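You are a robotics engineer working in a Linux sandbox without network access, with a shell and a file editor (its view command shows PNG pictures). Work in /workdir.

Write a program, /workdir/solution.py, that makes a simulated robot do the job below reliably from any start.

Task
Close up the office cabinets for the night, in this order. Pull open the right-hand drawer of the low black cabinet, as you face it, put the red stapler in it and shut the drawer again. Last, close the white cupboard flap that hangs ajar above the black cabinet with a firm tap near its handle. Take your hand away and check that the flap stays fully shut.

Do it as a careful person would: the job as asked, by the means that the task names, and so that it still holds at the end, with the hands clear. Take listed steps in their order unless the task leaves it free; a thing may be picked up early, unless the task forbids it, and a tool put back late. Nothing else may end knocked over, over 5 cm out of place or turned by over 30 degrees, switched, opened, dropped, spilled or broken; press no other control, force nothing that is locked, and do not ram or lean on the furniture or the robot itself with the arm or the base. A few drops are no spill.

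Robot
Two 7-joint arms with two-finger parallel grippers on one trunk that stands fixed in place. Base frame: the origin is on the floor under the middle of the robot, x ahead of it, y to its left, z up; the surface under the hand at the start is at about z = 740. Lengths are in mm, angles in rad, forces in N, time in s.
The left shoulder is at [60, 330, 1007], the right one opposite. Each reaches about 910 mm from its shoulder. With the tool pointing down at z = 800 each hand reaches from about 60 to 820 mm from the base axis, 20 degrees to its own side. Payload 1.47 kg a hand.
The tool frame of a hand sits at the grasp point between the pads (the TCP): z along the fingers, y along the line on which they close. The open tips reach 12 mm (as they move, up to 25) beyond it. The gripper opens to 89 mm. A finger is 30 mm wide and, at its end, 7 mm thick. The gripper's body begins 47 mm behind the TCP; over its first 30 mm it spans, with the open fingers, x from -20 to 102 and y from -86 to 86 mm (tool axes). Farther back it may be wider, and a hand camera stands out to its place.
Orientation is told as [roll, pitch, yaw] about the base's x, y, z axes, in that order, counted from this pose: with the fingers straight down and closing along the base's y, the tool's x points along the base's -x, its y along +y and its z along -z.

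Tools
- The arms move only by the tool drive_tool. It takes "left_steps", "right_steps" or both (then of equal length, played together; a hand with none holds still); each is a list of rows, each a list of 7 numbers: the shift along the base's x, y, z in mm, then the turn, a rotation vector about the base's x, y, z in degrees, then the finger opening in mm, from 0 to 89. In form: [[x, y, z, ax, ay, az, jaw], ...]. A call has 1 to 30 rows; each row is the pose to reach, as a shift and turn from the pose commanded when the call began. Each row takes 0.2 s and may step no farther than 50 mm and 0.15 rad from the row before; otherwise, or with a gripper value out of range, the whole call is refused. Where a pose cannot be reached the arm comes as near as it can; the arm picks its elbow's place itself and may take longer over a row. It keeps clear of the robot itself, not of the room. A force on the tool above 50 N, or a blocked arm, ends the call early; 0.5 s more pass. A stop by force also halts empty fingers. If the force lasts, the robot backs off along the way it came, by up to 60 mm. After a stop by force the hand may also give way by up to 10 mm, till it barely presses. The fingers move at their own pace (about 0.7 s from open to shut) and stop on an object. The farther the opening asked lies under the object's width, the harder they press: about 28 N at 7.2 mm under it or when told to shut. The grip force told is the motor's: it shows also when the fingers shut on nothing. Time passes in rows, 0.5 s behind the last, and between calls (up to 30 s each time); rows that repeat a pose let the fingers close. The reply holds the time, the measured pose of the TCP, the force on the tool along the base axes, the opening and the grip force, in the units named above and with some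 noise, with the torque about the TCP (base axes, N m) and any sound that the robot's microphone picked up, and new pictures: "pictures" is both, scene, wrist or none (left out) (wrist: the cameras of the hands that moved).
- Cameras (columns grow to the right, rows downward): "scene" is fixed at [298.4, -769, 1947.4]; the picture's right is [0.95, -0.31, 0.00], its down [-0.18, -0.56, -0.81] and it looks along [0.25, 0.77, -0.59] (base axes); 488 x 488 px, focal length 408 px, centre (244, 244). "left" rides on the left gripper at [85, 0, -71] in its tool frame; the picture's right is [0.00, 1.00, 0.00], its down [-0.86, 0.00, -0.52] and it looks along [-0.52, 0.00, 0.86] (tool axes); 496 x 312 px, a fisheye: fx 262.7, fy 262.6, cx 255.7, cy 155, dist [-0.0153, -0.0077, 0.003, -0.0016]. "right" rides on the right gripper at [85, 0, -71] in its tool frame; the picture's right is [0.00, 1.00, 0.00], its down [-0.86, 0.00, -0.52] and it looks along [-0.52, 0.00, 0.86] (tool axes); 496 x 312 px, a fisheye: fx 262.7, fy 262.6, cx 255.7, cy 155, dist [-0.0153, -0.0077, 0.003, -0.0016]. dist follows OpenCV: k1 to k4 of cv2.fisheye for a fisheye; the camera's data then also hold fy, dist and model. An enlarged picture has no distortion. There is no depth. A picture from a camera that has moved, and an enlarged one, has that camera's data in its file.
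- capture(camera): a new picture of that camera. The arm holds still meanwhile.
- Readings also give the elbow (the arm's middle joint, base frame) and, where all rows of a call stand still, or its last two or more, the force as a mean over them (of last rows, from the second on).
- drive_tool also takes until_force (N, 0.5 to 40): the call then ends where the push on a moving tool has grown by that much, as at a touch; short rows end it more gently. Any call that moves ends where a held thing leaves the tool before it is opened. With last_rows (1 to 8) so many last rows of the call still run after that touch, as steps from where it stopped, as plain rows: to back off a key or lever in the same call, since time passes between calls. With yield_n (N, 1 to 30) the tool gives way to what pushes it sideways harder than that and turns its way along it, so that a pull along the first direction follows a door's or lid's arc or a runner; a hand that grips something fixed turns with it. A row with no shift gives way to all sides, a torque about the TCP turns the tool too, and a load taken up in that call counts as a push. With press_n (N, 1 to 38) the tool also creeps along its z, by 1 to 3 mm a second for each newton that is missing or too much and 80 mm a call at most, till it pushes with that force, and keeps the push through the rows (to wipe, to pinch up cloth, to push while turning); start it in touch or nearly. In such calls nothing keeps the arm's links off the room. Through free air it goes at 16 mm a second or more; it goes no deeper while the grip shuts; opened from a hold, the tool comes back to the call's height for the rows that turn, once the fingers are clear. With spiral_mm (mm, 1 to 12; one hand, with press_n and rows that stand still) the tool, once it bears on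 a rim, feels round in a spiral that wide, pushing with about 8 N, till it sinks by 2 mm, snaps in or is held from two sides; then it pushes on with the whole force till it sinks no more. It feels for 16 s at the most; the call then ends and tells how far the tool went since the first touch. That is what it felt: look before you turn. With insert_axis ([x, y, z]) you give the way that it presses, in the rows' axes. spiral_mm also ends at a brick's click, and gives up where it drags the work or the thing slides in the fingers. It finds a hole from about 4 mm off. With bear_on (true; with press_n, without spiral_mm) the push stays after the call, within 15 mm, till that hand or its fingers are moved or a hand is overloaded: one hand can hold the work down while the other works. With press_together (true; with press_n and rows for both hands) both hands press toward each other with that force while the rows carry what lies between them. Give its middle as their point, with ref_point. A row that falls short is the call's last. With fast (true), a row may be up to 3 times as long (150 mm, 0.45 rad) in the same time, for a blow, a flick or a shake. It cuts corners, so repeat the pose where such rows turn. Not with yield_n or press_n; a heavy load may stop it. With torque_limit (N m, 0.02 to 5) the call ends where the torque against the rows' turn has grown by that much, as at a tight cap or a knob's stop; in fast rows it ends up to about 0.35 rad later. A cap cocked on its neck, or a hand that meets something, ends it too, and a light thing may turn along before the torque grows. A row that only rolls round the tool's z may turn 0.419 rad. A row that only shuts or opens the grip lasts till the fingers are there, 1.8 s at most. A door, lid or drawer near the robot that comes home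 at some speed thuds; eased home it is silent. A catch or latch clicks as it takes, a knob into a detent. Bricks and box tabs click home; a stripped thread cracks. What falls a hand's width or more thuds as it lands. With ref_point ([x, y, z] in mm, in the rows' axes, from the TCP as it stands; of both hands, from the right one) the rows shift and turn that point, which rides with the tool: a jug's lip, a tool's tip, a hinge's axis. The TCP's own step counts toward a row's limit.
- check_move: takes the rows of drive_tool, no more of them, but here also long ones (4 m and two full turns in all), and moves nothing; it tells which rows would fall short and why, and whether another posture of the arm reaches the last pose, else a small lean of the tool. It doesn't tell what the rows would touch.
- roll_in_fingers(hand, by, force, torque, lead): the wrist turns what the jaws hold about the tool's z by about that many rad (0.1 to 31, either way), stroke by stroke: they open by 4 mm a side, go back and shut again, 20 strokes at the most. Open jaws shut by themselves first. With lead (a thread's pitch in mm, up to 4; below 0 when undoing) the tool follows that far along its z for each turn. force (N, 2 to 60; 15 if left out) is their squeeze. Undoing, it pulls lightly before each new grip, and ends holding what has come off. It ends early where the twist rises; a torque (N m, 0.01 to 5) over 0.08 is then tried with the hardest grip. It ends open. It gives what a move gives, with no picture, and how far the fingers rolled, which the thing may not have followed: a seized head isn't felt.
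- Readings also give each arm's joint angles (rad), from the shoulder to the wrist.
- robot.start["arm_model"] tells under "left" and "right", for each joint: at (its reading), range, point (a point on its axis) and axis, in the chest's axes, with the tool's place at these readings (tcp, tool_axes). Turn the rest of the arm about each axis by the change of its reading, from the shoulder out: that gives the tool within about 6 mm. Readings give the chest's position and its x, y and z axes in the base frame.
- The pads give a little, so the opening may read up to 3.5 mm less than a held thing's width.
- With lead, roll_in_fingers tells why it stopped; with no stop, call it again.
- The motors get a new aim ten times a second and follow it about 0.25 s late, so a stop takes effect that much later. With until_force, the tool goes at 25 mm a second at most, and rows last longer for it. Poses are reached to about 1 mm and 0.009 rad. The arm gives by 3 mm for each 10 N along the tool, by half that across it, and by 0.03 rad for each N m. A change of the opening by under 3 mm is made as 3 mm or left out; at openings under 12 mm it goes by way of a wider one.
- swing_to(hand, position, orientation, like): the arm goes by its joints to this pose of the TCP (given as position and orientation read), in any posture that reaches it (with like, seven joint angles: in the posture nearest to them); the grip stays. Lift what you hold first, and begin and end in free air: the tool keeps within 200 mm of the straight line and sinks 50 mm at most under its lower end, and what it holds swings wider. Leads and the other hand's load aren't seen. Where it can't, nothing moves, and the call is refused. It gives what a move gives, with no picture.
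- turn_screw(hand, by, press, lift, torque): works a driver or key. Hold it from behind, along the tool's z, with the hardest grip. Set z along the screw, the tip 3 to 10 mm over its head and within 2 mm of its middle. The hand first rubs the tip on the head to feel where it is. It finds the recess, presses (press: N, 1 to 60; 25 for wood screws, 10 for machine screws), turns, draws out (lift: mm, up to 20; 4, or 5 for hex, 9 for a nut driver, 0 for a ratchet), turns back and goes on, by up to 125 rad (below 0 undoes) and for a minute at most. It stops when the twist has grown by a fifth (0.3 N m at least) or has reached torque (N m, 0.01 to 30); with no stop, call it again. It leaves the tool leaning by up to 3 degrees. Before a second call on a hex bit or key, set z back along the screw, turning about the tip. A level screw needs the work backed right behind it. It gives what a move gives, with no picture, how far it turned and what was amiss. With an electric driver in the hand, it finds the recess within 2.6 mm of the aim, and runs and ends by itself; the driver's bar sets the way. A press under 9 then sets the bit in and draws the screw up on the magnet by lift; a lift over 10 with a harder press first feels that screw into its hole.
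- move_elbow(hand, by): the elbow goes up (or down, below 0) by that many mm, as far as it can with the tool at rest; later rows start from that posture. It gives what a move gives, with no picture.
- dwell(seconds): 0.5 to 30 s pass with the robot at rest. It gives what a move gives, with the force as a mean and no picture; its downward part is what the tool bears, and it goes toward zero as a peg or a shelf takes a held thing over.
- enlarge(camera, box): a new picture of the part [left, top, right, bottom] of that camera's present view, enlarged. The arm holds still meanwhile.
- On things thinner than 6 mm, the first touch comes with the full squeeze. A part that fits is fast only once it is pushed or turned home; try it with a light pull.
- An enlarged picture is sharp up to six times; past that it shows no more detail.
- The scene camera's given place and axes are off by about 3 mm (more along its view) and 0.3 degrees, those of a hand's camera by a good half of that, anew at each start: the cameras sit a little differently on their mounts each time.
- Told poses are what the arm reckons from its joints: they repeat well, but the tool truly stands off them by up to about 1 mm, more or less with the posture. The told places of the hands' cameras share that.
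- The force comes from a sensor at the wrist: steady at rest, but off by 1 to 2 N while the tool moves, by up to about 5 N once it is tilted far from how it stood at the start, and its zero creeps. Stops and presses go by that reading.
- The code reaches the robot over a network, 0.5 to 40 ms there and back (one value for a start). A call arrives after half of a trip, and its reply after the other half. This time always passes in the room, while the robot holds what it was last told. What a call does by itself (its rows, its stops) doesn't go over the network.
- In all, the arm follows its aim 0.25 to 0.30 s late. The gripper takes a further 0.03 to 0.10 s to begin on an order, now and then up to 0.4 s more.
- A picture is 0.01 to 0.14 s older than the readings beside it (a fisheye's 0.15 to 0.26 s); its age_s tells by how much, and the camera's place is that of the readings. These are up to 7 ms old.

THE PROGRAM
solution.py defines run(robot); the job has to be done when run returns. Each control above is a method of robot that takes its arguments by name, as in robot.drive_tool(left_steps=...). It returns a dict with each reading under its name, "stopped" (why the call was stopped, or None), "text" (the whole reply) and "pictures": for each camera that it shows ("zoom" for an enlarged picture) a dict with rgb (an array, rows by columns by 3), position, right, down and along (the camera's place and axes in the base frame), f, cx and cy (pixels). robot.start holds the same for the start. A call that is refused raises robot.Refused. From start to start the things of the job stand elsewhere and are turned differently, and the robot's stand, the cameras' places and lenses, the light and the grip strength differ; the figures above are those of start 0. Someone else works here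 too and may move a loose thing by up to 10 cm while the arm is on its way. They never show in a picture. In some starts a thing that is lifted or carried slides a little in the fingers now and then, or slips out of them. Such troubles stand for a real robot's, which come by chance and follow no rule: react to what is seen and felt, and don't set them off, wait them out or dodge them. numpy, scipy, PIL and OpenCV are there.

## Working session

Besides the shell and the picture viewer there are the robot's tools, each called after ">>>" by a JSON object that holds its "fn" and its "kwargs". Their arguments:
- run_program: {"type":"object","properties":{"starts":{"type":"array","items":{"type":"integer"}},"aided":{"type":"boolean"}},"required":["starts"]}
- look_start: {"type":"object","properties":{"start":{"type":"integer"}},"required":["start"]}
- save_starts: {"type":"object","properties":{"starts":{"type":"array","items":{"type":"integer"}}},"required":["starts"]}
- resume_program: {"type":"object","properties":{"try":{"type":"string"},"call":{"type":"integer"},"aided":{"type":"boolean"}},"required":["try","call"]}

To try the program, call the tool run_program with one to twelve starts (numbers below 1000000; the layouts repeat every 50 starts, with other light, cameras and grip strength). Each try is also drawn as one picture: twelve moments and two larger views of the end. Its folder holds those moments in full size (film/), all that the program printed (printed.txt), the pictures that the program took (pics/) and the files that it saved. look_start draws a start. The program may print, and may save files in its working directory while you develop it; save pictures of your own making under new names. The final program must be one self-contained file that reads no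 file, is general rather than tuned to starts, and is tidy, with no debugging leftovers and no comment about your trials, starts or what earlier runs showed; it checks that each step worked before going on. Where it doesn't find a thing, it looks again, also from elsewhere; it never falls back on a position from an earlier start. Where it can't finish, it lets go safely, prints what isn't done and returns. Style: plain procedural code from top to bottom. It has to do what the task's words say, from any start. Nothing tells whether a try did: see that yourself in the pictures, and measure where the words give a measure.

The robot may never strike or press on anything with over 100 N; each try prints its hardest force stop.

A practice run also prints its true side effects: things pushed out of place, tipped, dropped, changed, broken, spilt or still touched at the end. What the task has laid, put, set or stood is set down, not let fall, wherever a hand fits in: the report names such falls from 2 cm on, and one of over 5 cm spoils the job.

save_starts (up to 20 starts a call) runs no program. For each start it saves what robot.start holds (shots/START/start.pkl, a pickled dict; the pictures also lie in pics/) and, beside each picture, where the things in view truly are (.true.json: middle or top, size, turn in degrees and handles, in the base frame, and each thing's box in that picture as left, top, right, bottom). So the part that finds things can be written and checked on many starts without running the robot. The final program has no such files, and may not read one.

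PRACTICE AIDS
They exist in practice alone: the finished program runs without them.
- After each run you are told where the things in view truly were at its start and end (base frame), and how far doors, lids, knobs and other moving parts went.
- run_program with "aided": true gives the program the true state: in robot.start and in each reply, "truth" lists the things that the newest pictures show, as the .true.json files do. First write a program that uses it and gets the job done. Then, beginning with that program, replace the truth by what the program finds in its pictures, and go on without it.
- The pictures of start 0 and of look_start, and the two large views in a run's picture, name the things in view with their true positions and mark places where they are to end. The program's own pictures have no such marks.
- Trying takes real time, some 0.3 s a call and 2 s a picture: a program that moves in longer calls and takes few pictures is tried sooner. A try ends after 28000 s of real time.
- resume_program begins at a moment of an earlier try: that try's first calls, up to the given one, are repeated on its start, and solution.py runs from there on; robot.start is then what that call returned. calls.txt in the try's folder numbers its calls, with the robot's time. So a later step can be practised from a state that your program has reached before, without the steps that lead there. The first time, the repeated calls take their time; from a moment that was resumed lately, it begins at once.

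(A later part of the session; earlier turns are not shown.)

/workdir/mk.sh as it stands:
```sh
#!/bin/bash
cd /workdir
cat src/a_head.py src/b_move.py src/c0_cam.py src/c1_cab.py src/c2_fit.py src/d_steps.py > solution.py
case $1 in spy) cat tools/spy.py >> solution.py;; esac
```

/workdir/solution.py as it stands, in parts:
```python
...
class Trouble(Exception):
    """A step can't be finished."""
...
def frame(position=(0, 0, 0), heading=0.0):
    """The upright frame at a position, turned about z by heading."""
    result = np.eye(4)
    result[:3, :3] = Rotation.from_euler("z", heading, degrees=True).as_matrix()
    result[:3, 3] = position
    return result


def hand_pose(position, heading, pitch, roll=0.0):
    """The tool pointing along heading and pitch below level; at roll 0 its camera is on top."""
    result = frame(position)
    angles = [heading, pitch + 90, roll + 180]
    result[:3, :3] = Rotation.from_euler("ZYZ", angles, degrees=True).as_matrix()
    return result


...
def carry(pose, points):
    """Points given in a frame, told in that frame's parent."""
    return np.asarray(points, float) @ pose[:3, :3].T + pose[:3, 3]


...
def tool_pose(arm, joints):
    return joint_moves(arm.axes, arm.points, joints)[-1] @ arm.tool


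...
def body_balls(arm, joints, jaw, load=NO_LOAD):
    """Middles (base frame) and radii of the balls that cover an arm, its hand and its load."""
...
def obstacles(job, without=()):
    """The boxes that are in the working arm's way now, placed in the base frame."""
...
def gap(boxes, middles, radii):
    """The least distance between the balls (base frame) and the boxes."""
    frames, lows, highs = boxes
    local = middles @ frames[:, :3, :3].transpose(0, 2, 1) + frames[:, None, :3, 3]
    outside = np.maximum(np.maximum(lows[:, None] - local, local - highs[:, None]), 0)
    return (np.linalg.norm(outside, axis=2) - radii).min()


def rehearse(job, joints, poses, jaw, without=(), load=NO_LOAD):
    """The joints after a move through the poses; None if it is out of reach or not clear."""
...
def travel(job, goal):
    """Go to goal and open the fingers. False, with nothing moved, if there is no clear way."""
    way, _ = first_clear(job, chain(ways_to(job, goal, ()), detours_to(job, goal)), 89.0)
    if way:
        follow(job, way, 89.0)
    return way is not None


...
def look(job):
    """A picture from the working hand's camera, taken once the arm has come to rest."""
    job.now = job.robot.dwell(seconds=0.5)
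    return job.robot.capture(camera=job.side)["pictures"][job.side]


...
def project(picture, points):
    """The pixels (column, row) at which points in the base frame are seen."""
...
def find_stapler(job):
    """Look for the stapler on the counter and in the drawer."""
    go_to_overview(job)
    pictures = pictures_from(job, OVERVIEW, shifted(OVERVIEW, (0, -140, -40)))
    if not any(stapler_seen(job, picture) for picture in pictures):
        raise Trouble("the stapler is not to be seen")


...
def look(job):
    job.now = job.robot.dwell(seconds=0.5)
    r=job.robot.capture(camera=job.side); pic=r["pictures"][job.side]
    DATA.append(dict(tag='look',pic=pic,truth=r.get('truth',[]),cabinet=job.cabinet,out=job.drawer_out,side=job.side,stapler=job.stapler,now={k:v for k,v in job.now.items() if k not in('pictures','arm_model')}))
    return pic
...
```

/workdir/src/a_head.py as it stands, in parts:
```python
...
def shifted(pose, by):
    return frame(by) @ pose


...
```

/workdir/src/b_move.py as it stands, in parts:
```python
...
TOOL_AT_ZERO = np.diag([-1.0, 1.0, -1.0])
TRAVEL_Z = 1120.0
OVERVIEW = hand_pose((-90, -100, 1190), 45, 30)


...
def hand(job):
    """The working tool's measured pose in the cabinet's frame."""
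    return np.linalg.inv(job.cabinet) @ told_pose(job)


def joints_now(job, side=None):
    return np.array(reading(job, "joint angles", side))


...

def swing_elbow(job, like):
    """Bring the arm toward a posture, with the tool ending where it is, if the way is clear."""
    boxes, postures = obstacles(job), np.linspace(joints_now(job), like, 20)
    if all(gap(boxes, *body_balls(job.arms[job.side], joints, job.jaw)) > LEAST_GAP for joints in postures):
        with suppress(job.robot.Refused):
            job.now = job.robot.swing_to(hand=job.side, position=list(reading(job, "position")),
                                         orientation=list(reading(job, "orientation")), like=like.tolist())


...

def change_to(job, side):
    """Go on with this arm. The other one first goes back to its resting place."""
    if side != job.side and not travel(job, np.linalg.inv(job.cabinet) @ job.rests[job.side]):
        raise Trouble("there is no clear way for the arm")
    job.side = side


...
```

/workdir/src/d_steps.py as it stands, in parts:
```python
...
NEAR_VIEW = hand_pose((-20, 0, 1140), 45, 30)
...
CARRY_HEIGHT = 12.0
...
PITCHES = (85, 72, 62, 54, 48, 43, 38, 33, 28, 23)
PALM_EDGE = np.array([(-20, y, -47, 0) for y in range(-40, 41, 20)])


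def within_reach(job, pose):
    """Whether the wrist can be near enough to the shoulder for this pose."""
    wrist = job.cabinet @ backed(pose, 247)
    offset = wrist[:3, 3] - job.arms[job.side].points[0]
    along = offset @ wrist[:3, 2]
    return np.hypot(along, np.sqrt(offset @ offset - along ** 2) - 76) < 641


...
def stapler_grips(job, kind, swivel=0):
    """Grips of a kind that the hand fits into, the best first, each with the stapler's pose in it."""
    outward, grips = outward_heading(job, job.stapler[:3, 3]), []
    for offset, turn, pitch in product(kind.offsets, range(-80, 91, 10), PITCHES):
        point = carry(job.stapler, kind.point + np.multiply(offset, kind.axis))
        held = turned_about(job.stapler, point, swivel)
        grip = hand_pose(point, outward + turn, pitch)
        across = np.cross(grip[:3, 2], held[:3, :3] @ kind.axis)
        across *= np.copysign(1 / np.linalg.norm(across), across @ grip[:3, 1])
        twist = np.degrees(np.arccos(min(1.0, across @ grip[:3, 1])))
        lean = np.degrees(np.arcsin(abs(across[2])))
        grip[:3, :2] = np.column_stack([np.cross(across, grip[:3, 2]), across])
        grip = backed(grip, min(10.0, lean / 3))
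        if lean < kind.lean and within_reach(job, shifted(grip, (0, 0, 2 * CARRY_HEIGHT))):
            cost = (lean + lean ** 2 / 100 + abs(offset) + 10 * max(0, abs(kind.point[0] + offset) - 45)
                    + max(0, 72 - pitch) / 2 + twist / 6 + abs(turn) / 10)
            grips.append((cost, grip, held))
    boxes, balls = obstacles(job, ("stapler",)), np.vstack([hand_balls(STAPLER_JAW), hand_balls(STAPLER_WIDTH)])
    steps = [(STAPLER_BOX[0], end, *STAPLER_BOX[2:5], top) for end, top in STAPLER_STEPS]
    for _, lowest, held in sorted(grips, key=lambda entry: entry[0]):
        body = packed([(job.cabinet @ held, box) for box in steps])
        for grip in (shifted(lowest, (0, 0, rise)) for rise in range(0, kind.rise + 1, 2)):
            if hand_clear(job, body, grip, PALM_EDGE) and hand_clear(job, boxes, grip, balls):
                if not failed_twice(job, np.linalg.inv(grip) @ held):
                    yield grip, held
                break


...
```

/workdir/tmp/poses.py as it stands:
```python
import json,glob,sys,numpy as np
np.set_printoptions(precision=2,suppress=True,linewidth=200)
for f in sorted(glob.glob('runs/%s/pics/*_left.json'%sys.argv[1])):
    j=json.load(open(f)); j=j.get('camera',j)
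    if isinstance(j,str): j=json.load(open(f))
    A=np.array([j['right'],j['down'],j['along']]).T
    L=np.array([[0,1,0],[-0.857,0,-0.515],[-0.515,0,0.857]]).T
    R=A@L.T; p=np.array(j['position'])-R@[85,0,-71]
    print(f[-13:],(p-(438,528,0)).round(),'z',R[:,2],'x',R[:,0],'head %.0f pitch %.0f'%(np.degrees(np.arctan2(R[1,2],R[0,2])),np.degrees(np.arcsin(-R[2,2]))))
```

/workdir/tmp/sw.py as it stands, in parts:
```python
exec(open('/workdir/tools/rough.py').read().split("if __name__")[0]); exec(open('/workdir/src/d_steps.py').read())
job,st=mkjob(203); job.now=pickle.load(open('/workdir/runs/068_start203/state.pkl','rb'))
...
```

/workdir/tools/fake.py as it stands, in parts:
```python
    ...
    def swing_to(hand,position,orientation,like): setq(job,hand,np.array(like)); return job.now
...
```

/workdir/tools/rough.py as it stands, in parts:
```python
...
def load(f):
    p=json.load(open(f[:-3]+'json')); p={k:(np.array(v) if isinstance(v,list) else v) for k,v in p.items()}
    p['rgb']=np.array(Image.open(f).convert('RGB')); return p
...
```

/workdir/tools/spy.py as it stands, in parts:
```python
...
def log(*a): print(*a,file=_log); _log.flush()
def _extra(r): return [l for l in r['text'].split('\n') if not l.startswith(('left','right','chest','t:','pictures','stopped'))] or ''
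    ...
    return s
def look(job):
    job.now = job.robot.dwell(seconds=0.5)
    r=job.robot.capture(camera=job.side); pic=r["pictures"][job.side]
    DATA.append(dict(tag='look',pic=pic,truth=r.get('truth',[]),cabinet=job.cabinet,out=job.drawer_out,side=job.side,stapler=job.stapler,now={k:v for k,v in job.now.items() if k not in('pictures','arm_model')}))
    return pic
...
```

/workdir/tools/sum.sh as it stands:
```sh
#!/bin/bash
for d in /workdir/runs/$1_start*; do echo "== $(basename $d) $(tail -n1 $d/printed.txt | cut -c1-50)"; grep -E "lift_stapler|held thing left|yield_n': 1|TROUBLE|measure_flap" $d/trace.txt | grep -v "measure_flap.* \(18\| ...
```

```bash
cd /workdir && ./mk.sh spy && cat >> solution.py <<'EOF'

def _run(robot):
    job=SimpleNamespace(robot=robot,now=robot.start,arms=pickle.load(open('/workdir/tmp/arms.pkl','rb')),side='left',jaw=89.,postures={},failed_holds=[],slipped=False,cabinet=frame((720,27,0),-45),drawer_out=297.,flap_angle=20.,stapler=None,punch=None)
    find_stapler(job)
    print(travel(job,hand_pose((-10,130,1010),35,15)))
    pic=look(job)
    px=project(pic,carry(job.cabinet@job.stapler,list(product((-80,80),(-20,20),(0,60)))))
    lo,hi=px.min(0)-10,px.max(0)+10
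    z=robot.enlarge(camera='left',box=[max(0,int(lo[0])),max(0,int(lo[1])),int(hi[0]),int(hi[1])])['pictures']['zoom']
    pickle.dump((pic,z,job.cabinet,job.stapler),open('/workdir/tmp/side.pkl','wb'))
EOF
grep -n "find_cabinet" runs/087_start734/trace.txt | cut -c1-100
```

```text
3:find_cabinet #0  [720.  24.   0.] h-45 r0 TRUE stapler [ 61. 230. 955.] h-75 r0 tilt 0; handle [ -
```

>>> {"fn": "resume_program", "kwargs": {"try": "087_start734", "call": 19, "aided": true}}

```text
start 734: the program ran to its end; ended at 49 s after 7 calls; force stops 0; side effects: none; picture: runs/090_start734/film.png
truly, at the start (base frame, mm): right base drawer middle [864.0, 174.0, 841.0], slid to 0.0 (shut 0.0, open 374.0); stapler middle [926.0, 144.0, 971.0], turned -120.0 degrees; right cupboard flap middle [687.0, 285.0, 1580.0], turned to 20.0 degrees (shut 0.0, open 85.0); price list middle [544.0, 375.0, 959.0], turned 39.0 degrees; colour meter middle [442.0, -397.0, 855.0], turned -105.0 degrees; service log middle [283.0, 636.0, 961.0], turned 45.0 degrees; hole punch lever middle [710.0, 252.0, 1013.0], turned to -0.0 degrees (shut 0.0, open 16.0)
truly, at the end (base frame, mm): right base drawer middle [654.0, -36.0, 841.0], slid to 296.9 (shut 0.0, open 374.0); stapler middle [926.0, 144.0, 971.0], turned -120.0 degrees; inside of the right base drawer top [699.0, 9.0, 812.0], turned -45.0 degrees; right cupboard flap middle [687.0, 285.0, 1580.0], turned to 20.0 degrees (shut 0.0, open 85.0); hole punch lever middle [710.0, 252.0, 1013.0], turned to -0.0 degrees (shut 0.0, open 16.0); hole punch middle [714.0, 262.0, 974.0], turned -25.0 degrees; sealed deionised water bottle middle [962.0, 0.0, 1110.0], turned -75.0 degrees; stapler arm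 middle [926.0, 143.0, 996.0], turned to -0.0 degrees (shut 0.0, open 9.0); price list middle [544.0, 375.0, 959.0], turned 39.0 degrees; mains cable spool middle [417.0, -785.0, 925.0], turned -135.0 degrees; sealed deionised water bottle middle [1011.0, -66.0, 1110.0], turned -65.0 degrees
truly, parts that move: right base drawer slides from 0 (shut) to 374 (open) mm: 0 at the start, 0 to 296.9 on the way, 296.9 at the end; right cupboard flap turns from 0 (shut) to 85 (open) degrees: 20 at the start, 20 to 20 on the way, 20 at the end; hole punch lever turns from 0 (shut) to 16 (open) degrees: -0 at the start, -0 to -0 on the way, -0 at the end; stapler arm turns from 0 (shut) to 9 (open) degrees: -0 at the start, -0 to -0 on the way, -0 at the end; middle base drawer slides from 0 (shut) to 374 (open) mm: 0 at the start, 0 to 0 on the way, 0 at the end; right base door turns from 0 (shut) to 100 (open) degrees: 0 at the start, 0 to 0 on the way, 0 at the end
False
```

```bash
cd /workdir && sed -i 's/print(travel(job,hand_pose((-10,130,1010),35,15)))/print([any(travel(job,hand_pose((x,y,z),40,p,r)) for z in (1010,1030,1060) for x,y in ((-10,110),(-20,60),(-30,20)) for p in (10,20) for r in (90,-90,0))],hand(job))/' solution.py
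```

```text
(no output)
```

>>> {"fn": "resume_program", "kwargs": {"try": "087_start734", "call": 19, "aided": true}}

```text
start 734: the program ran to its end; ended at 54 s after 8 calls; force stops 0; side effects: none; picture: runs/091_start734/film.png
truly, at the start (base frame, mm): right base drawer middle [864.0, 174.0, 841.0], slid to 0.0 (shut 0.0, open 374.0); stapler middle [926.0, 144.0, 971.0], turned -120.0 degrees; right cupboard flap middle [687.0, 285.0, 1580.0], turned to 20.0 degrees (shut 0.0, open 85.0); price list middle [544.0, 375.0, 959.0], turned 39.0 degrees; colour meter middle [442.0, -397.0, 855.0], turned -105.0 degrees; service log middle [283.0, 636.0, 961.0], turned 45.0 degrees; hole punch lever middle [710.0, 252.0, 1013.0], turned to -0.0 degrees (shut 0.0, open 16.0)
truly, at the end (base frame, mm): right base drawer middle [654.0, -36.0, 841.0], slid to 296.9 (shut 0.0, open 374.0); stapler middle [926.0, 144.0, 971.0], turned -120.0 degrees; inside of the right base drawer top [699.0, 9.0, 812.0], turned -45.0 degrees; right cupboard flap middle [687.0, 285.0, 1580.0], turned to 20.0 degrees (shut 0.0, open 85.0); hole punch lever middle [710.0, 252.0, 1013.0], turned to -0.0 degrees (shut 0.0, open 16.0); stapler arm middle [926.0, 143.0, 996.0], turned to -0.0 degrees (shut 0.0, open 9.0); hole punch middle [714.0, 262.0, 974.0], turned -25.0 degrees; pencil middle [856.0, 10.0, 816.0], turned 38.0 degrees; sealed deionised water bottle middle [962.0, 0.0, 1110.0], turned -75.0 degrees; sealed deionised water bottle middle [1011.0, -66.0, 1110.0], turned -65.0 degrees; receipts box middle [936.0, 366.0, 1006.0], turned -45.0 degrees; price list middle [544.0, 375.0, 959.0], turned 39.0 degrees; sealed deionised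 water bottle middle [1078.0, -116.0, 1110.0], turned -55.0 degrees; archive binder middle [817.0, 484.0, 1049.0], turned -45.0 degrees; mains cable spool middle [417.0, -785.0, 925.0], turned -135.0 degrees
truly, parts that move: right base drawer slides from 0 (shut) to 374 (open) mm: 0 at the start, 0 to 296.9 on the way, 296.9 at the end; right cupboard flap turns from 0 (shut) to 85 (open) degrees: 20 at the start, 20 to 20 on the way, 20 at the end; hole punch lever turns from 0 (shut) to 16 (open) degrees: -0 at the start, -0 to -0 on the way, -0 at the end; stapler arm turns from 0 (shut) to 9 (open) degrees: -0 at the start, -0 to -0 on the way, -0 at the end
[True] [[   0.13    0.64    0.76  -20.08]
 [   0.11   -0.77    0.63   60.81]
 [   0.99    0.01   -0.17 1010.2 ]
 [   0.      0.      0.      1.  ]]
```

```bash
cd /workdir && cat > tmp/side.py <<'EOF'
import sys; sys.argv=['x']
for f in('a_head','b_move','c0_cam','c1_cab','c2_fit','d_steps'): exec(open('/workdir/src/%s.py'%f).read())
import pickle
pic,z,cab,st=pickle.load(open('tmp/side.pkl','rb'))
im=(255*(z['rgb']/255.)**0.5).astype(np.uint8); k=2.5
im=cv2.resize(im,None,fx=k,fy=k,interpolation=cv2.INTER_CUBIC)
T=frame((926,144,955),-120)
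print(np.linalg.inv(T)@np.r_[z['position'],1])
s=np.sign((np.linalg.inv(T)@np.r_[z['position'],1])[1])
for x in range(-75,76,15):
    for h in range(0,61,10):
        p=(project(z,carry(T,(x,s*19,h)))+.5)*k
        cv2.circle(im,tuple(int(v) for v in p),2,(0,255,0) if x else (255,255,0),-1)
cv2.imwrite('tmp/a.png',im[...,::-1]); print(im.shape)
EOF
python3 tmp/side.py
```

```text
[ 163.69479467 -173.7277013   151.1           1.        ]
(1240, 1240, 3)
```

View /workdir/tmp/a.png

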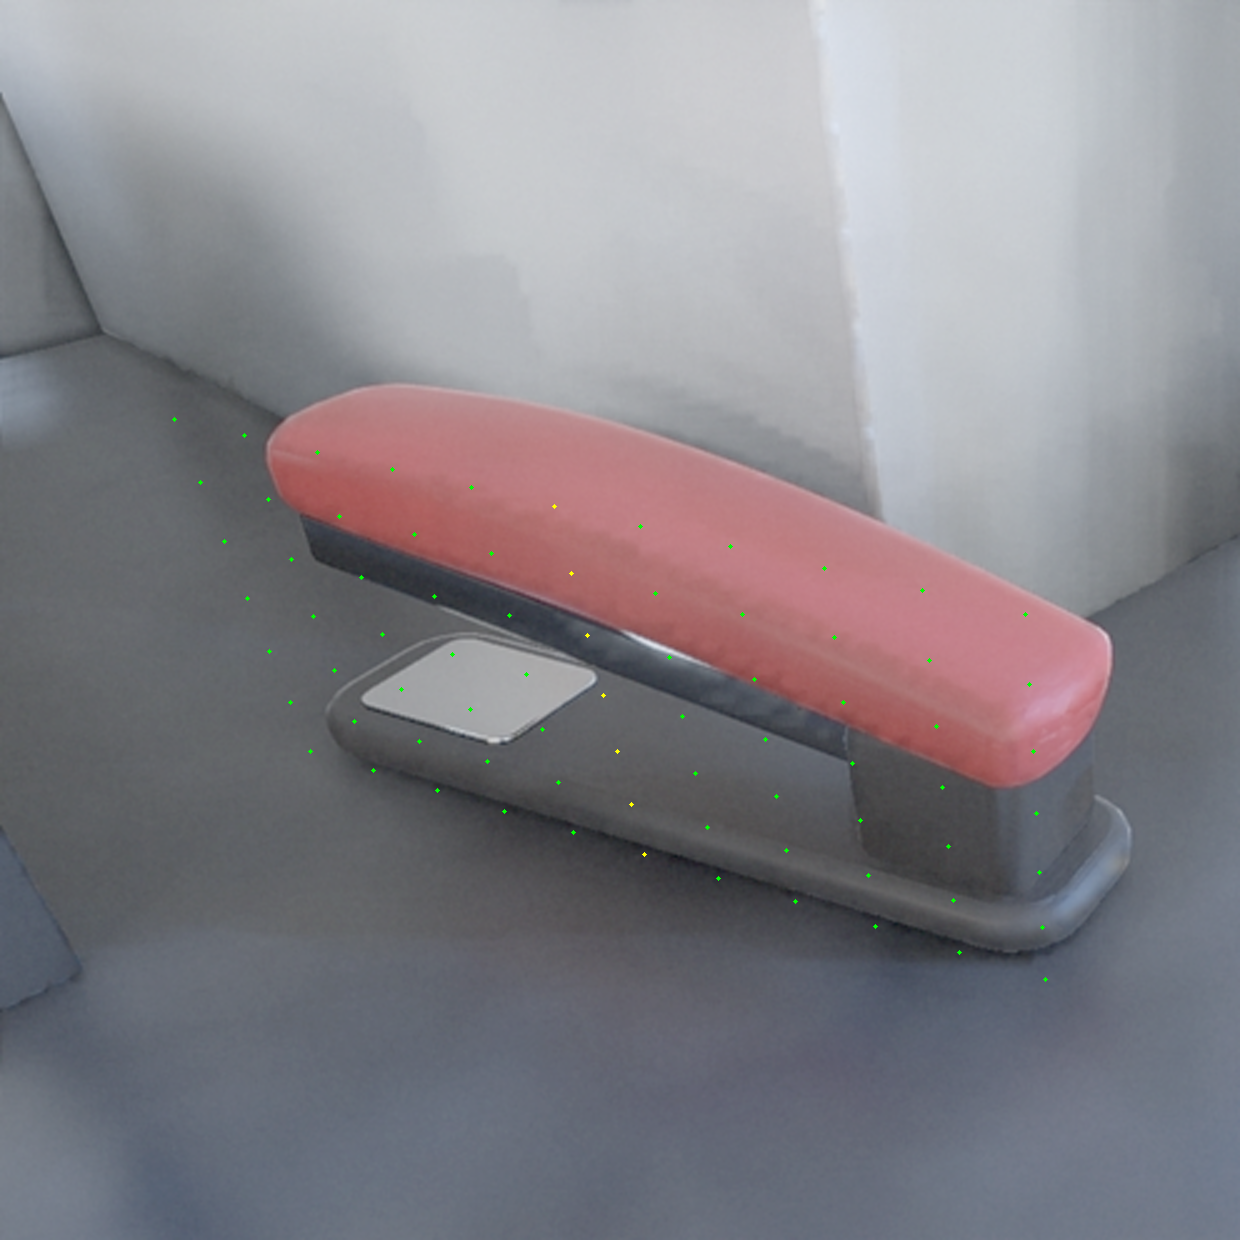

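```bash
cd /workdir && for r in 029_start34 035_start84 046_start134 076_start534; do echo == $r; cat runs/$r/printed.txt | tail -3; ls runs/$r | tr '\n' ' '; [ -f runs/$r/trace.txt ] && grep -E "^(lift_stapler|find_stapler|stapler_stayed)" runs/$r/trace.txt | sed -e 's/array([^)]*),\? \?//g' -e 's/; handle.*//' | cut -c1-200 | head -24; done; sed -e 's/(438,528,0)/(0,0,0)/' tmp/poses.py > tmp/poses0.py; python3 tmp/poses0.py 076_start534;  python3 tmp/poses0.py 046_start134
```

```text
== 029_start34
Done: the stapler is in the shut drawer, and the flap stays shut.
calls.txt film film.png pics printed.txt solution.py == 035_start84
Stopped: test ends. Not done: shut the drawer, tap the flap shut.
calls.txt data.pkl film film.png pics printed.txt solution.py trace.txt find_stapler #2  ('[ 67. 225. 955.] h-75 r0', 'punch', '[-164.  164.  955.] h19 r0') TRUE stapler [ 70. 230. 955.] h-76 r0 tilt 0
stapler_stayed #3 True [ 67. 230. 955.] h-75 r0 TRUE stapler [ 70. 230. 955.] h-76 r0 tilt 0
find_stapler #5  ('[ 34. 190. 955.] h-87 r0', 'punch', '[-164.  164.  955.] h19 r0') TRUE stapler [ 35. 195. 955.] h-87 r0 tilt 0
stapler_stayed #6 True [ 33. 194. 955.] h-87 r0 TRUE stapler [ 35. 195. 955.] h-87 r0 tilt 0
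stapler_stayed #7 True [ 33. 195. 955.] h-87 r0 TRUE stapler [ 35. 195. 955.] h-87 r0 tilt 0
stapler_stayed #8 True [ 34. 194. 955.] h-86 r0 TRUE stapler [ 35. 195. 955.] h-87 r0 tilt 0
stapler_stayed #9 True [ 31. 193. 955.] h-86 r0 TRUE stapler [ 34. 195. 955.] h-87 r0 tilt 0
lift_stapler #10 True (36.0, 27.8, 'lean27 pitch43 h52') TRUE stapler [ 35. 194. 964.] h-87 r0 tilt 1
find_stapler #11  ('[-14.  76. 955.] h-124 r0', 'punch', '[-163.  165.  955.] h19 r0') TRUE stapler [-14.  78. 955.] h-124 r0 tilt 0
stapler_stayed #12 True [-14.  78. 955.] h-124 r0 TRUE stapler [-14.  78. 955.] h-124 r0 tilt 0
stapler_stayed #13 True [-14.  78. 955.] h-124 r0 TRUE stapler [-14.  78. 955.] h-124 r0 tilt 0
stapler_stayed #14 True [-14.  78. 955.] h-123 r0 TRUE stapler [-14.  78. 955.] h-124 r0 tilt 0
stapler_stayed #15 True [-16.  79. 955.] h-125 r0 TRUE stapler [-14.  78. 955.] h-124 r0 tilt 2
lift_stapler #16 True (37.6, 28.1, 'lean3 pitch72 h31') TRUE stapler [-13.  77. 966.] h-124 r0 tilt 2
find_stapler #17  ('[   0. -107.  812.] h-124 r0', 'punch', '[-164.  165.  955.] h18 r0') TRUE stapler [   2. -107.  812.] h-125 r0 tilt 0
== 046_start134
Done: the stapler is in the shut drawer, and the flap stays shut.
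calls.txt film film.png pics printed.txt solution.py == 076_start534
The stapler slipped out of the fingers.
Done: the stapler is in the shut drawer, and the flap stays shut.
calls.txt film film.png pics printed.txt solution.py 000_left.json [ 327.  330. 1229.] z [ 0.  0. -1.] x [-1. -0. -0.] head 14 pitch 89
005_left.json [ 594.   21. 1190.] z [ 0.86  0.01 -0.5 ] x [0.5  0.01 0.86] head 1 pitch 30
019_left.json [ 438. -133. 1189.] z [ 0.86  0.02 -0.5 ] x [0.5  0.01 0.86] head 1 pitch 30
023_left.json [ 582.   17. 1190.] z [ 0.86  0.02 -0.5 ] x [0.5  0.01 0.86] head 1 pitch 30
027_left.json [ 832.  106. 1071.] z [ 0.83  0.11 -0.55] x [0.14 0.9  0.4 ] head 8 pitch 33
031_left.json [ 864.  110. 1029.] z [ 0.83  0.12 -0.55] x [0.13 0.91 0.4 ] head 8 pitch 33
034_left.json [ 901.  116. 1005.] z [ 0.83  0.12 -0.54] x [0.13 0.9  0.41] head 8 pitch 33
038_left.json [ 902.  118. 1010.] z [ 0.83  0.12 -0.54] x [0.13 0.91 0.4 ] head 8 pitch 33
041_left.json [ 901.  115. 1017.] z [ 0.83  0.12 -0.55] x [0.13 0.91 0.4 ] head 8 pitch 33
052_left.json [ 582.   17. 1189.] z [ 0.86  0.02 -0.5 ] x [0.5  0.01 0.86] head 1 pitch 30
055_left.json [ 721.   53. 1073.] z [ 0.5   0.3  -0.81] x [0.68 0.44 0.59] head 31 pitch 54
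059_left.json [ 738.   63. 1021.] z [ 0.5   0.31 -0.81] x [0.67 0.45 0.59] head 31 pitch 54
062_left.json [762.  77. 985.] z [ 0.5   0.31 -0.81] x [0.67 0.45 0.59] head 31 pitch 54
066_left.json [762.  77. 985.] z [ 0.5   0.3  -0.81] x [0.67 0.45 0.59] head 31 pitch 54
069_left.json [762.  77. 997.] z [ 0.5   0.3  -0.81] x [0.67 0.45 0.58] head 31 pitch 54
079_left.json [ 582.   17. 1190.] z [ 0.87  0.02 -0.5 ] x [0.5  0.01 0.87] head 2 pitch 30
092_left.json [ 581.   17. 1190.] z [ 0.87  0.02 -0.5 ] x [0.5  0.01 0.87] head 1 pitch 30
096_left.json [ 406.  282. 1489.] z [ 0.81  0.59 -0.  ] x [0. 0. 1.] head 36 pitch 0
104_left.json [ 407.  283. 1489.] z [ 0.81  0.59 -0.  ] x [0. 0. 1.] head 36 pitch 0
111_left.json [ 407.  283. 1489.] z [ 0.81  0.59 -0.  ] x [0. 0. 1.] head 36 pitch 0
000_left.json [ 327.  331. 1229.] z [ 0. -0. -1.] x [-1. -0. -0.] head -30 pitch 89
006_left.json [ 580.   30. 1189.] z [ 0.87 -0.01 -0.5 ] x [0.5  0.   0.87] head -0 pitch 30
020_left.json [ 438. -126. 1189.] z [ 0.86  0.   -0.5 ] x [ 0.5  -0.    0.86] head 0 pitch 30
024_left.json [ 586.   21. 1190.] z [ 0.87 -0.   -0.5 ] x [0.5  0.01 0.87] head -0 pitch 30
028_left.json [ 832.  108. 1071.] z [ 0.83  0.11 -0.54] x [0.15 0.9  0.41] head 8 pitch 33
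031_left.json [ 866.  112. 1030.] z [ 0.83  0.13 -0.55] x [0.13 0.9  0.41] head 9 pitch 33
036_left.json [ 833.  108. 1071.] z [ 0.83  0.11 -0.55] x [0.14 0.9  0.4 ] head 8 pitch 33
040_left.json [ 837.  109. 1072.] z [ 0.83  0.11 -0.54] x [0.14 0.91 0.4 ] head 8 pitch 33
043_left.json [ 865.  112. 1030.] z [ 0.83  0.11 -0.54] x [0.14 0.91 0.4 ] head 8 pitch 33
047_left.json [ 904.  118. 1005.] z [ 0.83  0.12 -0.55] x [0.13 0.91 0.4 ] head 8 pitch 33
050_left.json [ 904.  119. 1010.] z [ 0.83  0.12 -0.54] x [0.13 0.91 0.39] head 8 pitch 33
054_left.json [ 904.  119. 1017.] z [ 0.83  0.11 -0.55] x [0.13 0.91 0.39] head 8 pitch 33
065_left.json [ 585.   21. 1189.] z [ 0.86 -0.   -0.5 ] x [ 0.5  -0.    0.86] head -0 pitch 30
069_left.json [ 732.   71. 1081.] z [ 0.44  0.17 -0.88] x [0.84 0.26 0.47] head 21 pitch 62
072_left.json [ 748.   77. 1025.] z [ 0.43  0.17 -0.88] x [0.84 0.27 0.47] head 22 pitch 62
076_left.json [768.  84. 987.] z [ 0.43  0.17 -0.88] x [0.84 0.27 0.47] head 22 pitch 62
079_left.json [768.  84. 987.] z [ 0.44  0.17 -0.88] x [0.84 0.27 0.47] head 21 pitch 62
083_left.json [768.  84. 998.] z [ 0.43  0.17 -0.88] x [0.84 0.27 0.47] head 21 pitch 62
093_left.json [ 586.   21. 1189.] z [ 0.87 -0.   -0.5 ] x [ 0.5  -0.    0.87] head -0 pitch 30
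104_left.json [ 585.   21. 1190.] z [ 0.87  0.   -0.5 ] x [0.5  0.   0.87] head 0 pitch 30
109_left.json [ 415.  290. 1489.] z [ 0.82  0.57 -0.  ] x [0. 0. 1.] head 35 pitch 0
116_left.json [ 415.  290. 1490.] z [ 0.82  0.58 -0.  ] x [ 0. -0.  1.] head 35 pitch 0
124_left.json [ 415.  290. 1489.] z [ 0.82  0.57 -0.01] x [0.   0.01 1.  ] head 35 pitch 0
```

```bash
cd /workdir && cp -r src tmp/src_bak10 && python3 - <<'EOF'
p='src/d_steps.py'; s=open(p).read()
s=s.replace("""PALM_EDGE = np.array([(-20, y, -47, 0) for y in range(-40, 41, 20)])
""","""PALM_EDGE = np.array([(-20, y, -47, 0) for y in range(-40, 41, 20)])
# A finger that leans farther than this reaches under the stapler's arm, and must keep off the block at its hinge.
LEAN_AT_HINGE = 30.0
HINGE_BLOCK_X = 42.0
""")
s=s.replace("""        if lean < kind.lean and within_reach(job, shifted(grip, (0, 0, 2 * CARRY_HEIGHT))):
""","""        at_hinge = carry(np.linalg.inv(held) @ grip, [(-15, 0, 22), (15, 0, 22)])[:, 0].max() > HINGE_BLOCK_X
        fits = lean < (min(kind.lean, LEAN_AT_HINGE) if at_hinge else kind.lean)
        if fits and within_reach(job, shifted(grip, (0, 0, 2 * CARRY_HEIGHT))):
""")
open(p,'w').write(s)
EOF
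cat > tmp/l34.py <<'EOF'
import sys; A=sys.argv[1:]; sys.argv=['x']
exec(open('/workdir/tools/fake.py').read().split("if __name__")[0])
_pf=pictures_from
def pictures_from(job,*v):
    return iter(()) if v[0] is NEAR_VIEW else _pf(job,*v)
rng=np.random.default_rng(0)
L=[('734',((720,24),-45),(63,231,-74))]+[(i,((718+rng.normal(0,2),28+rng.normal(0,2)),-45),(65+rng.normal(0,4),230+rng.normal(0,2),-75+rng.normal(0,1.5))) for i in range(15)]
with Pool() as P:
    for r in P.imap(only_stapler,L): print(r,flush=True)
EOF
python3 tmp/l34.py
```

```text
('734', (63, 231, -74), 'ok', 3, ['Ll46 p28 x20 h52 s14', 'Ll1 p62 x15 h30 s0', 'q6 -0.23'])
(0, (68, 230, -76), 'ok', 3, ['Ll52 p28 x35 h52 s5', 'Ll0 p72 x15 h30 s0', 'q6 -0.18'])
(1, (69, 229, -77), 'ok', 3, ['Ll51 p28 x35 h52 s5', 'Ll0 p72 x15 h30 s0', 'q6 -0.19'])
(2, (56, 230, -77), 'ok', 3, ['Ll46 p28 x22 h52 s5', 'Ll0 p62 x15 h30 s0', 'q6 -0.25'])
(3, (64, 231, -73), 'ok', 3, ['Ll48 p33 x35 h51 s5', 'Ll0 p62 x15 h30 s0', 'q6 0.02'])
(4, (62, 231, -74), 'ok', 3, ['Ll48 p33 x35 h51 s5', 'Ll0 p72 x15 h30 s0', 'q6 -0.03'])
(5, (61, 229, -75), 'ok', 3, ['Ll47 p33 x35 h51 s5', 'Ll0 p72 x15 h30 s0', 'q6 -0.03'])
(6, (64, 231, -75), 'ok', 3, ['Ll47 p33 x35 h51 s5', 'Ll0 p72 x15 h30 s0', 'q6 -0.03'])
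(7, (64, 232, -73), 'ok', 3, ['Ll46 p28 x20 h52 s14', 'Ll1 p62 x15 h30 s0', 'q6 -0.21'])
(8, (70, 232, -75), 'ok', 4, ['Ll36 p28 x35 h48 s24', 'Ll0 p62 x15 h30 s0', 'q6 -0.29'])
(9, (73, 234, -73), 'ok', 3, ['Ll46 p28 x35 h52 s14', 'Ll1 p62 x15 h30 s0', 'q6 -0.28'])
(10, (65, 231, -77), 'ok', 3, ['Ll51 p28 x35 h52 s5', 'Ll0 p72 x15 h30 s0', 'q6 -0.19'])
(11, (68, 228, -76), 'ok', 3, ['Ll52 p28 x35 h52 s5', 'Ll0 p72 x15 h30 s0', 'q6 -0.18'])
(12, (72, 229, -75), 'ok', 3, ['Ll51 p28 x34 h52 s13', 'Ll1 p62 x15 h30 s0', 'q6 -0.11'])
(13, (70, 231, -78), 'ok', 2, ['Ll51 p28 x36 h52 s5', 'Ll0 p72 x15 h30 s0', 'q6 -0.21'])
(14, (69, 229, -72), 'ok', 3, ['Ll47 p28 x35 h52 s14', 'Ll1 p62 x15 h30 s0', 'q6 -0.26'])
```

```bash
cd /workdir && python3 - <<'EOF'
p='src/b_move.py'; s=open(p).read()
a=s.index("def swing_elbow"); b=s.index("def change_to")
s=s[:a]+'''def postures_through(start, postures, step):
    """Straight lines in the joints from start through the postures, cut into steps."""
    return [joints for first, last in zip([start, *postures], postures)
            for joints in np.linspace(first, last, int(np.abs(last - first).max() / step) + 2)[1:]]


def swing(job, joints):
    """Take the working arm into a nearby posture."""
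    pose = tool_pose(job.arms[job.side], joints)
    orientation = Rotation.from_matrix(pose[:3, :3] @ TOOL_AT_ZERO).as_euler("xyz")
    job.now = job.robot.swing_to(hand=job.side, position=pose[:3, 3].tolist(), orientation=orientation.tolist(),
                                 like=joints.tolist())


def swing_into(job, posture):
    """Bring the arm into a posture by its joints: straight or, if that fails, by one drawn at random."""
    arm, boxes = job.arms[job.side], obstacles(job)
    middles = np.random.default_rng(0).normal((joints_now(job) + posture) / 2, 0.3, (100, 7))
    for way in [[posture], *([middle, posture] for middle in middles.clip(*arm.range.T))]:
        start = joints_now(job)
        gaps = [gap(boxes, *body_balls(arm, joints, job.jaw)) for joints in postures_through(start, way, 0.05)]
        if min(gaps) >= min(SWING_GAP, gaps[0]):
            with suppress(job.robot.Refused):
                for joints in postures_through(start, way, 0.6):
                    swing(job, joints)
                return


def home_posture(job):
    """The posture in which an arm that has just come to the overview should stand there."""
    joints = joints_now(job)
    # The right upper arm stands upright there. Without its roll, the elbow stays high as the arm reaches out.
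    unrolled = rehearse(job, joints + joints[2] * np.array([1, 0, -1, 0, 0, 0, 0]), [OVERVIEW], job.jaw)
    return joints if job.side == "left" or unrolled is None else unrolled


def go_to_overview(job):
    """Go to where the hand's camera overlooks the cabinet, always in the same posture."""
    if not travel(job, OVERVIEW):
        raise Trouble("there is no clear way for the arm")
    if job.side not in job.postures:
        job.postures[job.side] = home_posture(job)
    if np.abs(job.postures[job.side] - joints_now(job)).max() > 0.25:
        swing_into(job, job.postures[job.side])


'''+s[b:]
s=s.replace("TRAVEL_Z = 1120.0\n","TRAVEL_Z = 1120.0\nSWING_GAP = 20.0\n")
open(p,'w').write(s)
s=open('tools/spy.py').read()
if '_swing' not in s:
    s=s.replace("def look(job):","""_swing=swing
def swing(job,q):
    try: _swing(job,q)
    except job.robot.Refused as e: log('   swing REFUSED',q,str(e)[:200]); raise
    log('   swing',job.side[0],'t%.0f'%job.now['t'],hand(job)[:3,3].round(),'asked',q.round(2),'q',joints_now(job).round(2),job.now['stopped'] or '',_extra(job.now))
def look(job):""",1)
    open('tools/spy.py','w').write(s)
EOF
./mk.sh spy && cat tools/res724.py >> solution.py
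```

```text
(no output)
```

>>> {"fn": "resume_program", "kwargs": {"try": "086_start724", "call": 45, "aided": true}}

```text
start 724: the program ran to its end; ended at 180 s after 74 calls; force stops 0; side effects: none; picture: runs/092_start724/film.png
truly, at the start (base frame, mm): right base drawer middle [438.0, 734.0, 841.0], slid to 0.0 (shut 0.0, open 374.0); stapler middle [479.0, 595.0, 971.0], turned -150.0 degrees; right cupboard flap middle [234.0, 688.0, 1580.0], turned to 20.0 degrees (shut 0.0, open 85.0); stapler arm middle [478.0, 594.0, 996.0], turned to -0.0 degrees (shut 0.0, open 9.0); hole punch lever middle [274.0, 680.0, 1013.0], turned to -0.0 degrees (shut 0.0, open 16.0)
truly, at the end (base frame, mm): right base drawer middle [438.0, 734.0, 841.0], slid to 0.0 (shut 0.0, open 374.0); right cupboard flap middle [234.0, 759.0, 1571.0], turned to -0.0 degrees (shut 0.0, open 85.0)
truly, parts that move: right base drawer slides from 0 (shut) to 374 (open) mm: 0 at the start, 0 to 299.2 on the way, 0 at the end; right cupboard flap turns from 0 (shut) to 85 (open) degrees: 20 at the start, -0 to 20 on the way, -0 at the end; stapler arm turns from 0 (shut) to 9 (open) degrees: -0 at the start, -0 to 4.5 on the way, -0 at the end; hole punch lever turns from 0 (shut) to 16 (open) degrees: -0 at the start, -0 to -0 on the way, -0 at the end; right base door turns from 0 (shut) to 100 (open) degrees: 0 at the start, 0 to 0 on the way, 0 at the end; middle base drawer slides from 0 (shut) to 374 (open) mm: 0 at the start, 0 to 0 on the way, 0 at the end
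put the stapler in the drawer None
shut the drawer None
tap the flap shut None
```

```bash
cd /workdir && cut -c1-250 runs/092_start724/trace.txt | sed -n 14,50p
```

```text
lift_stapler #5 False (array([217,  31, 295, 311]), array([199,  31, 295, 311]), 37.6, 28.0, 'lean38 pitch43 h-91') TRUE stapler [ 91.  -6. 824.] h-161 r0 tilt 1; handle [  -2. -296.  858.] out 299.2; flap 20.0
   play l t96 n5 [ 76. -20. 865.] miss 38 F [ 1.1  1.1 -1. ] T [ 0.12 -0.02  0.14] w 37.6 q [-0.3  0.1  0.1  2.4 -1.4  0.7  1.2] {'until_force': 4} stopped in row 2 (left hand): the force on the tool changed by as much as was asked; the commanded p 
   play l t98 n3 [ 76. -20. 864.] miss 0 F [0.8 0.2 0. ] T [-0.01  0.09  0.07] w 80.4 q [-0.3  0.1  0.1  2.4 -1.4  0.7  1.2]   
   play l t99 n3 [ 57. -76. 942.] miss 1 F [ 1.3  0.4 -0.3] T [0.02 0.15 0.13] w 80.4 q [-0.2 -0.1  0.2  2.4 -1.1  0.9  1. ]   
   play l t101 n8 [ -90. -100. 1191.] miss 1 F [ 1.4  0.1 -0.6] T [0.06 0.07 0.13] w 88.8 q [-0.1 -1.2  0.1  2.6 -0.7  1.   1. ]   
   play l t102 n1 [ -89.  -99. 1190.] miss 1 F [ 1.6  0.2 -0.6] T [0.04 0.05 0.12] w 88.8 q [-0.1 -1.2  0.1  2.7 -0.7  1.   1. ]   
stapler_seen #6 True [ 93.  -7. 812.] h-162 r0 TRUE stapler [ 91.  -6. 812.] h-162 r0 tilt 0; handle [  -2. -296.  858.] out 299.2; flap 20.0
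find_stapler #6  ('[ 93.  -7. 812.] h-162 r0', 'punch', '[-167.  163.  955.] h20 r0') TRUE stapler [ 91.  -6. 812.] h-162 r0 tilt 0; handle [  -2. -296.  858.] out 299.2; flap 20.0
   play l t106 n7 [ 10. -73. 937.] miss 1 F [ 0.5 -0.3 -0.5] T [0.07 0.02 0.06] w 80.0 q [-0.2 -0.4  0.1  2.7 -1.3  0.5  1.1]   
stapler_stayed #7 True [ 92.  -8. 812.] h-162 r0 TRUE stapler [ 91.  -6. 812.] h-162 r0 tilt 0; handle [  -2. -296.  858.] out 299.2; flap 20.0
   play l t110 n2 [ 25. -53. 891.] miss 1 F [ 0.8  0.3 -0.4] T [0.01 0.06 0.06] w 80.0 q [-0.3 -0.2  0.1  2.7 -1.6  0.5  1.4] {'until_force': 4}  
stapler_stayed #8 True [ 94.  -8. 812.] h-162 r0 TRUE stapler [ 91.  -6. 812.] h-162 r0 tilt 0; handle [  -2. -296.  858.] out 299.2; flap 20.0
   play l t113 n2 [ 47. -27. 860.] miss 0 F [ 1.2  0.1 -0.3] T [0.01 0.1  0.1 ] w 80.0 q [-0.4 -0.   0.   2.6 -1.8  0.4  1.6] {'until_force': 4}  
stapler_stayed #9 True [ 95.  -8. 812.] h-162 r0 TRUE stapler [ 91.  -6. 812.] h-162 r0 tilt 0; handle [  -2. -296.  858.] out 299.2; flap 20.0
   play l t116 n3 [ 49. -28. 864.] miss 4 F [ 0.1 -1.2  6.3] T [-0.09  0.06  0.  ] w 36.8 q [-0.3 -0.   0.1  2.6 -1.8  0.4  1.6]   
stapler_stayed #10 True [ 96. -13. 812.] h-170 r0 TRUE stapler [ 92.  -4. 812.] h-164 r0 tilt 8; handle [  -2. -296.  858.] out 299.0; flap 20.0
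   play l t118 n1 [ 47. -27. 871.] miss 5 F [ 1.6 -0.1 -1.7] T [-0.02  0.02  0.04] w 36.4 q [-0.4 -0.1  0.   2.6 -1.8  0.4  1.5]   
lift_stapler #11 True (array([222,   6, 300, 278]), array([223,   6, 301, 277]), 36.4, 26.0, 'lean28 pitch43 h-95') TRUE stapler [ 89.  -2. 811.] h-163 r0 tilt 10; handle [  -2. -296.  858.] out 299.0; flap 20.0
   play l t121 n8 [-10. -99. 873.] miss 1 F [ 1.4  0.7 -0.2] T [ 0.03 -0.08  0.18] w 36.4 q [-0.2 -0.3 -0.1  2.7 -2.6  0.1  1.9]   
   play l t122 n5 [-10. -99. 866.] miss 39 F [1.3 0.5 0. ] T [ 0.01 -0.07  0.19] w 36.0 q [-0.2 -0.3 -0.2  2.7 -2.6  0.2  2. ] {'until_force': 4} stopped in row 2 (left hand): the force on the tool changed by as much as was asked; the commanded p 
   play l t124 n3 [ -10. -100.  866.] miss 0 F [ 1.1 -0.2  0. ] T [0.03 0.1  0.08] w 80.4 q [-0.2 -0.3 -0.2  2.7 -2.6  0.2  2. ]   
   play l t125 n4 [ -64. -121.  942.] miss 1 F [ 1.3 -0.1 -0.5] T [0.05 0.08 0.08] w 80.4 q [-0.7 -0.8  0.2  2.8 -2.3 -0.3  1.7]   
   play l t127 n8 [ -90.  -99. 1191.] miss 1 F [ 1.4  0.6 -0.4] T [0.02 0.06 0.09] w 88.8 q [-1.5 -1.2  0.4  2.2 -2.3 -1.1  2.7]   
   swing l t129 [  14. -130. 1198.] asked [-1.25 -0.99  0.47  2.34 -1.99 -0.69  2.18] q [-1.2  -0.97  0.46  2.33 -2.05 -0.65  2.22]  
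   swing l t130 [  84. -174. 1174.] asked [-0.97 -0.79  0.55  2.43 -1.66 -0.33  1.65] q [-0.98 -0.79  0.56  2.41 -1.7  -0.33  1.7 ]  
   swing l t131 [  44. -142. 1256.] asked [-0.68 -0.93  0.4   2.52 -1.34  0.12  1.43] q [-0.69 -0.93  0.4   2.52 -1.33  0.11  1.42]  
   swing l t132 [ -30.  -96. 1254.] asked [-0.39 -1.06  0.25  2.61 -1.02  0.56  1.22] q [-0.4  -1.07  0.25  2.62 -1.01  0.55  1.21]  
   swing l t134 [ -99.  -83. 1159.] asked [-0.1 -1.2  0.1  2.7 -0.7  1.   1. ] q [-0.12 -1.21  0.11  2.71 -0.69  0.99  0.99]  
   play l t135 n1 [ -89. -100. 1190.] miss 1 F [ 1.2  0.2 -0.2] T [0.01 0.07 0.11] w 88.8 q [-0.1 -1.2  0.1  2.6 -0.7  1.   1. ]   
stapler_seen #12 True [ 42. -97. 812.] h166 r0 TRUE stapler [ 40. -96. 812.] h166 r0 tilt 0; handle [  -2. -296.  858.] out 299.0; flap 20.0
find_stapler #12  ('[ 42. -97. 812.] h166 r0', 'punch', '[-167.  163.  955.] h19 r0') TRUE stapler [ 40. -96. 812.] h166 r0 tilt 0; handle [  -2. -296.  858.] out 299.0; flap 20.0
   play l t136 n1 [ -90. -100. 1190.] miss 0 F [ 1.4  0.3 -0.5] T [0.03 0.06 0.12] w 88.8 q [-0.1 -1.2  0.1  2.7 -0.7  1.   1. ]   
   play l t140 n11 [ -79. -352.  878.] miss 1 F [ 1.4  1.1 -0.8] T [0.06 0.08 0.18] w 38.0 q [ 0.1  0.7  1.   2.1 -1.   2.1  1.4]   
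   play l t142 n2 [ -72. -305.  862.] miss 1 F [ 1.5  0.7 -0.5] T [0.04 0.07 0.2 ] w 38.0 q [-0.   0.6  1.   2.2 -1.   2.   1.4] {'until_force': 8}  
   play l t144 n3 [ -72. -305.  862.] miss 0 F [ 0.8 -0.1 -0.7] T [ 0.03 -0.62  0.5 ] w 10.0 q [-0.   0.6  1.   2.2 -1.   2.   1.5] {'yield_n': 4}  
   play l t157 n21 [-72.  -5. 861.] miss 12 F [ 3.4  1.8 -0.1] T [-0.05 -0.59  0.33] w 10.0 q [-0.8 -0.   0.8  2.8 -1.6  1.2  1.2] {'until_force': 16} stopped in row 21 (left hand): the force on the tool changed by as much as was asked; the commanded
   play l t159 n3 [-72.  -5. 861.] miss 0 F [ 1.3  0.7 -0.1] T [-0.01  0.07  0.17] w 38.4 q [-0.8 -0.   0.8  2.8 -1.5  1.2  1.2]   
```

```bash
cd /workdir && ./mk.sh spy
```

```text
(no output)
```

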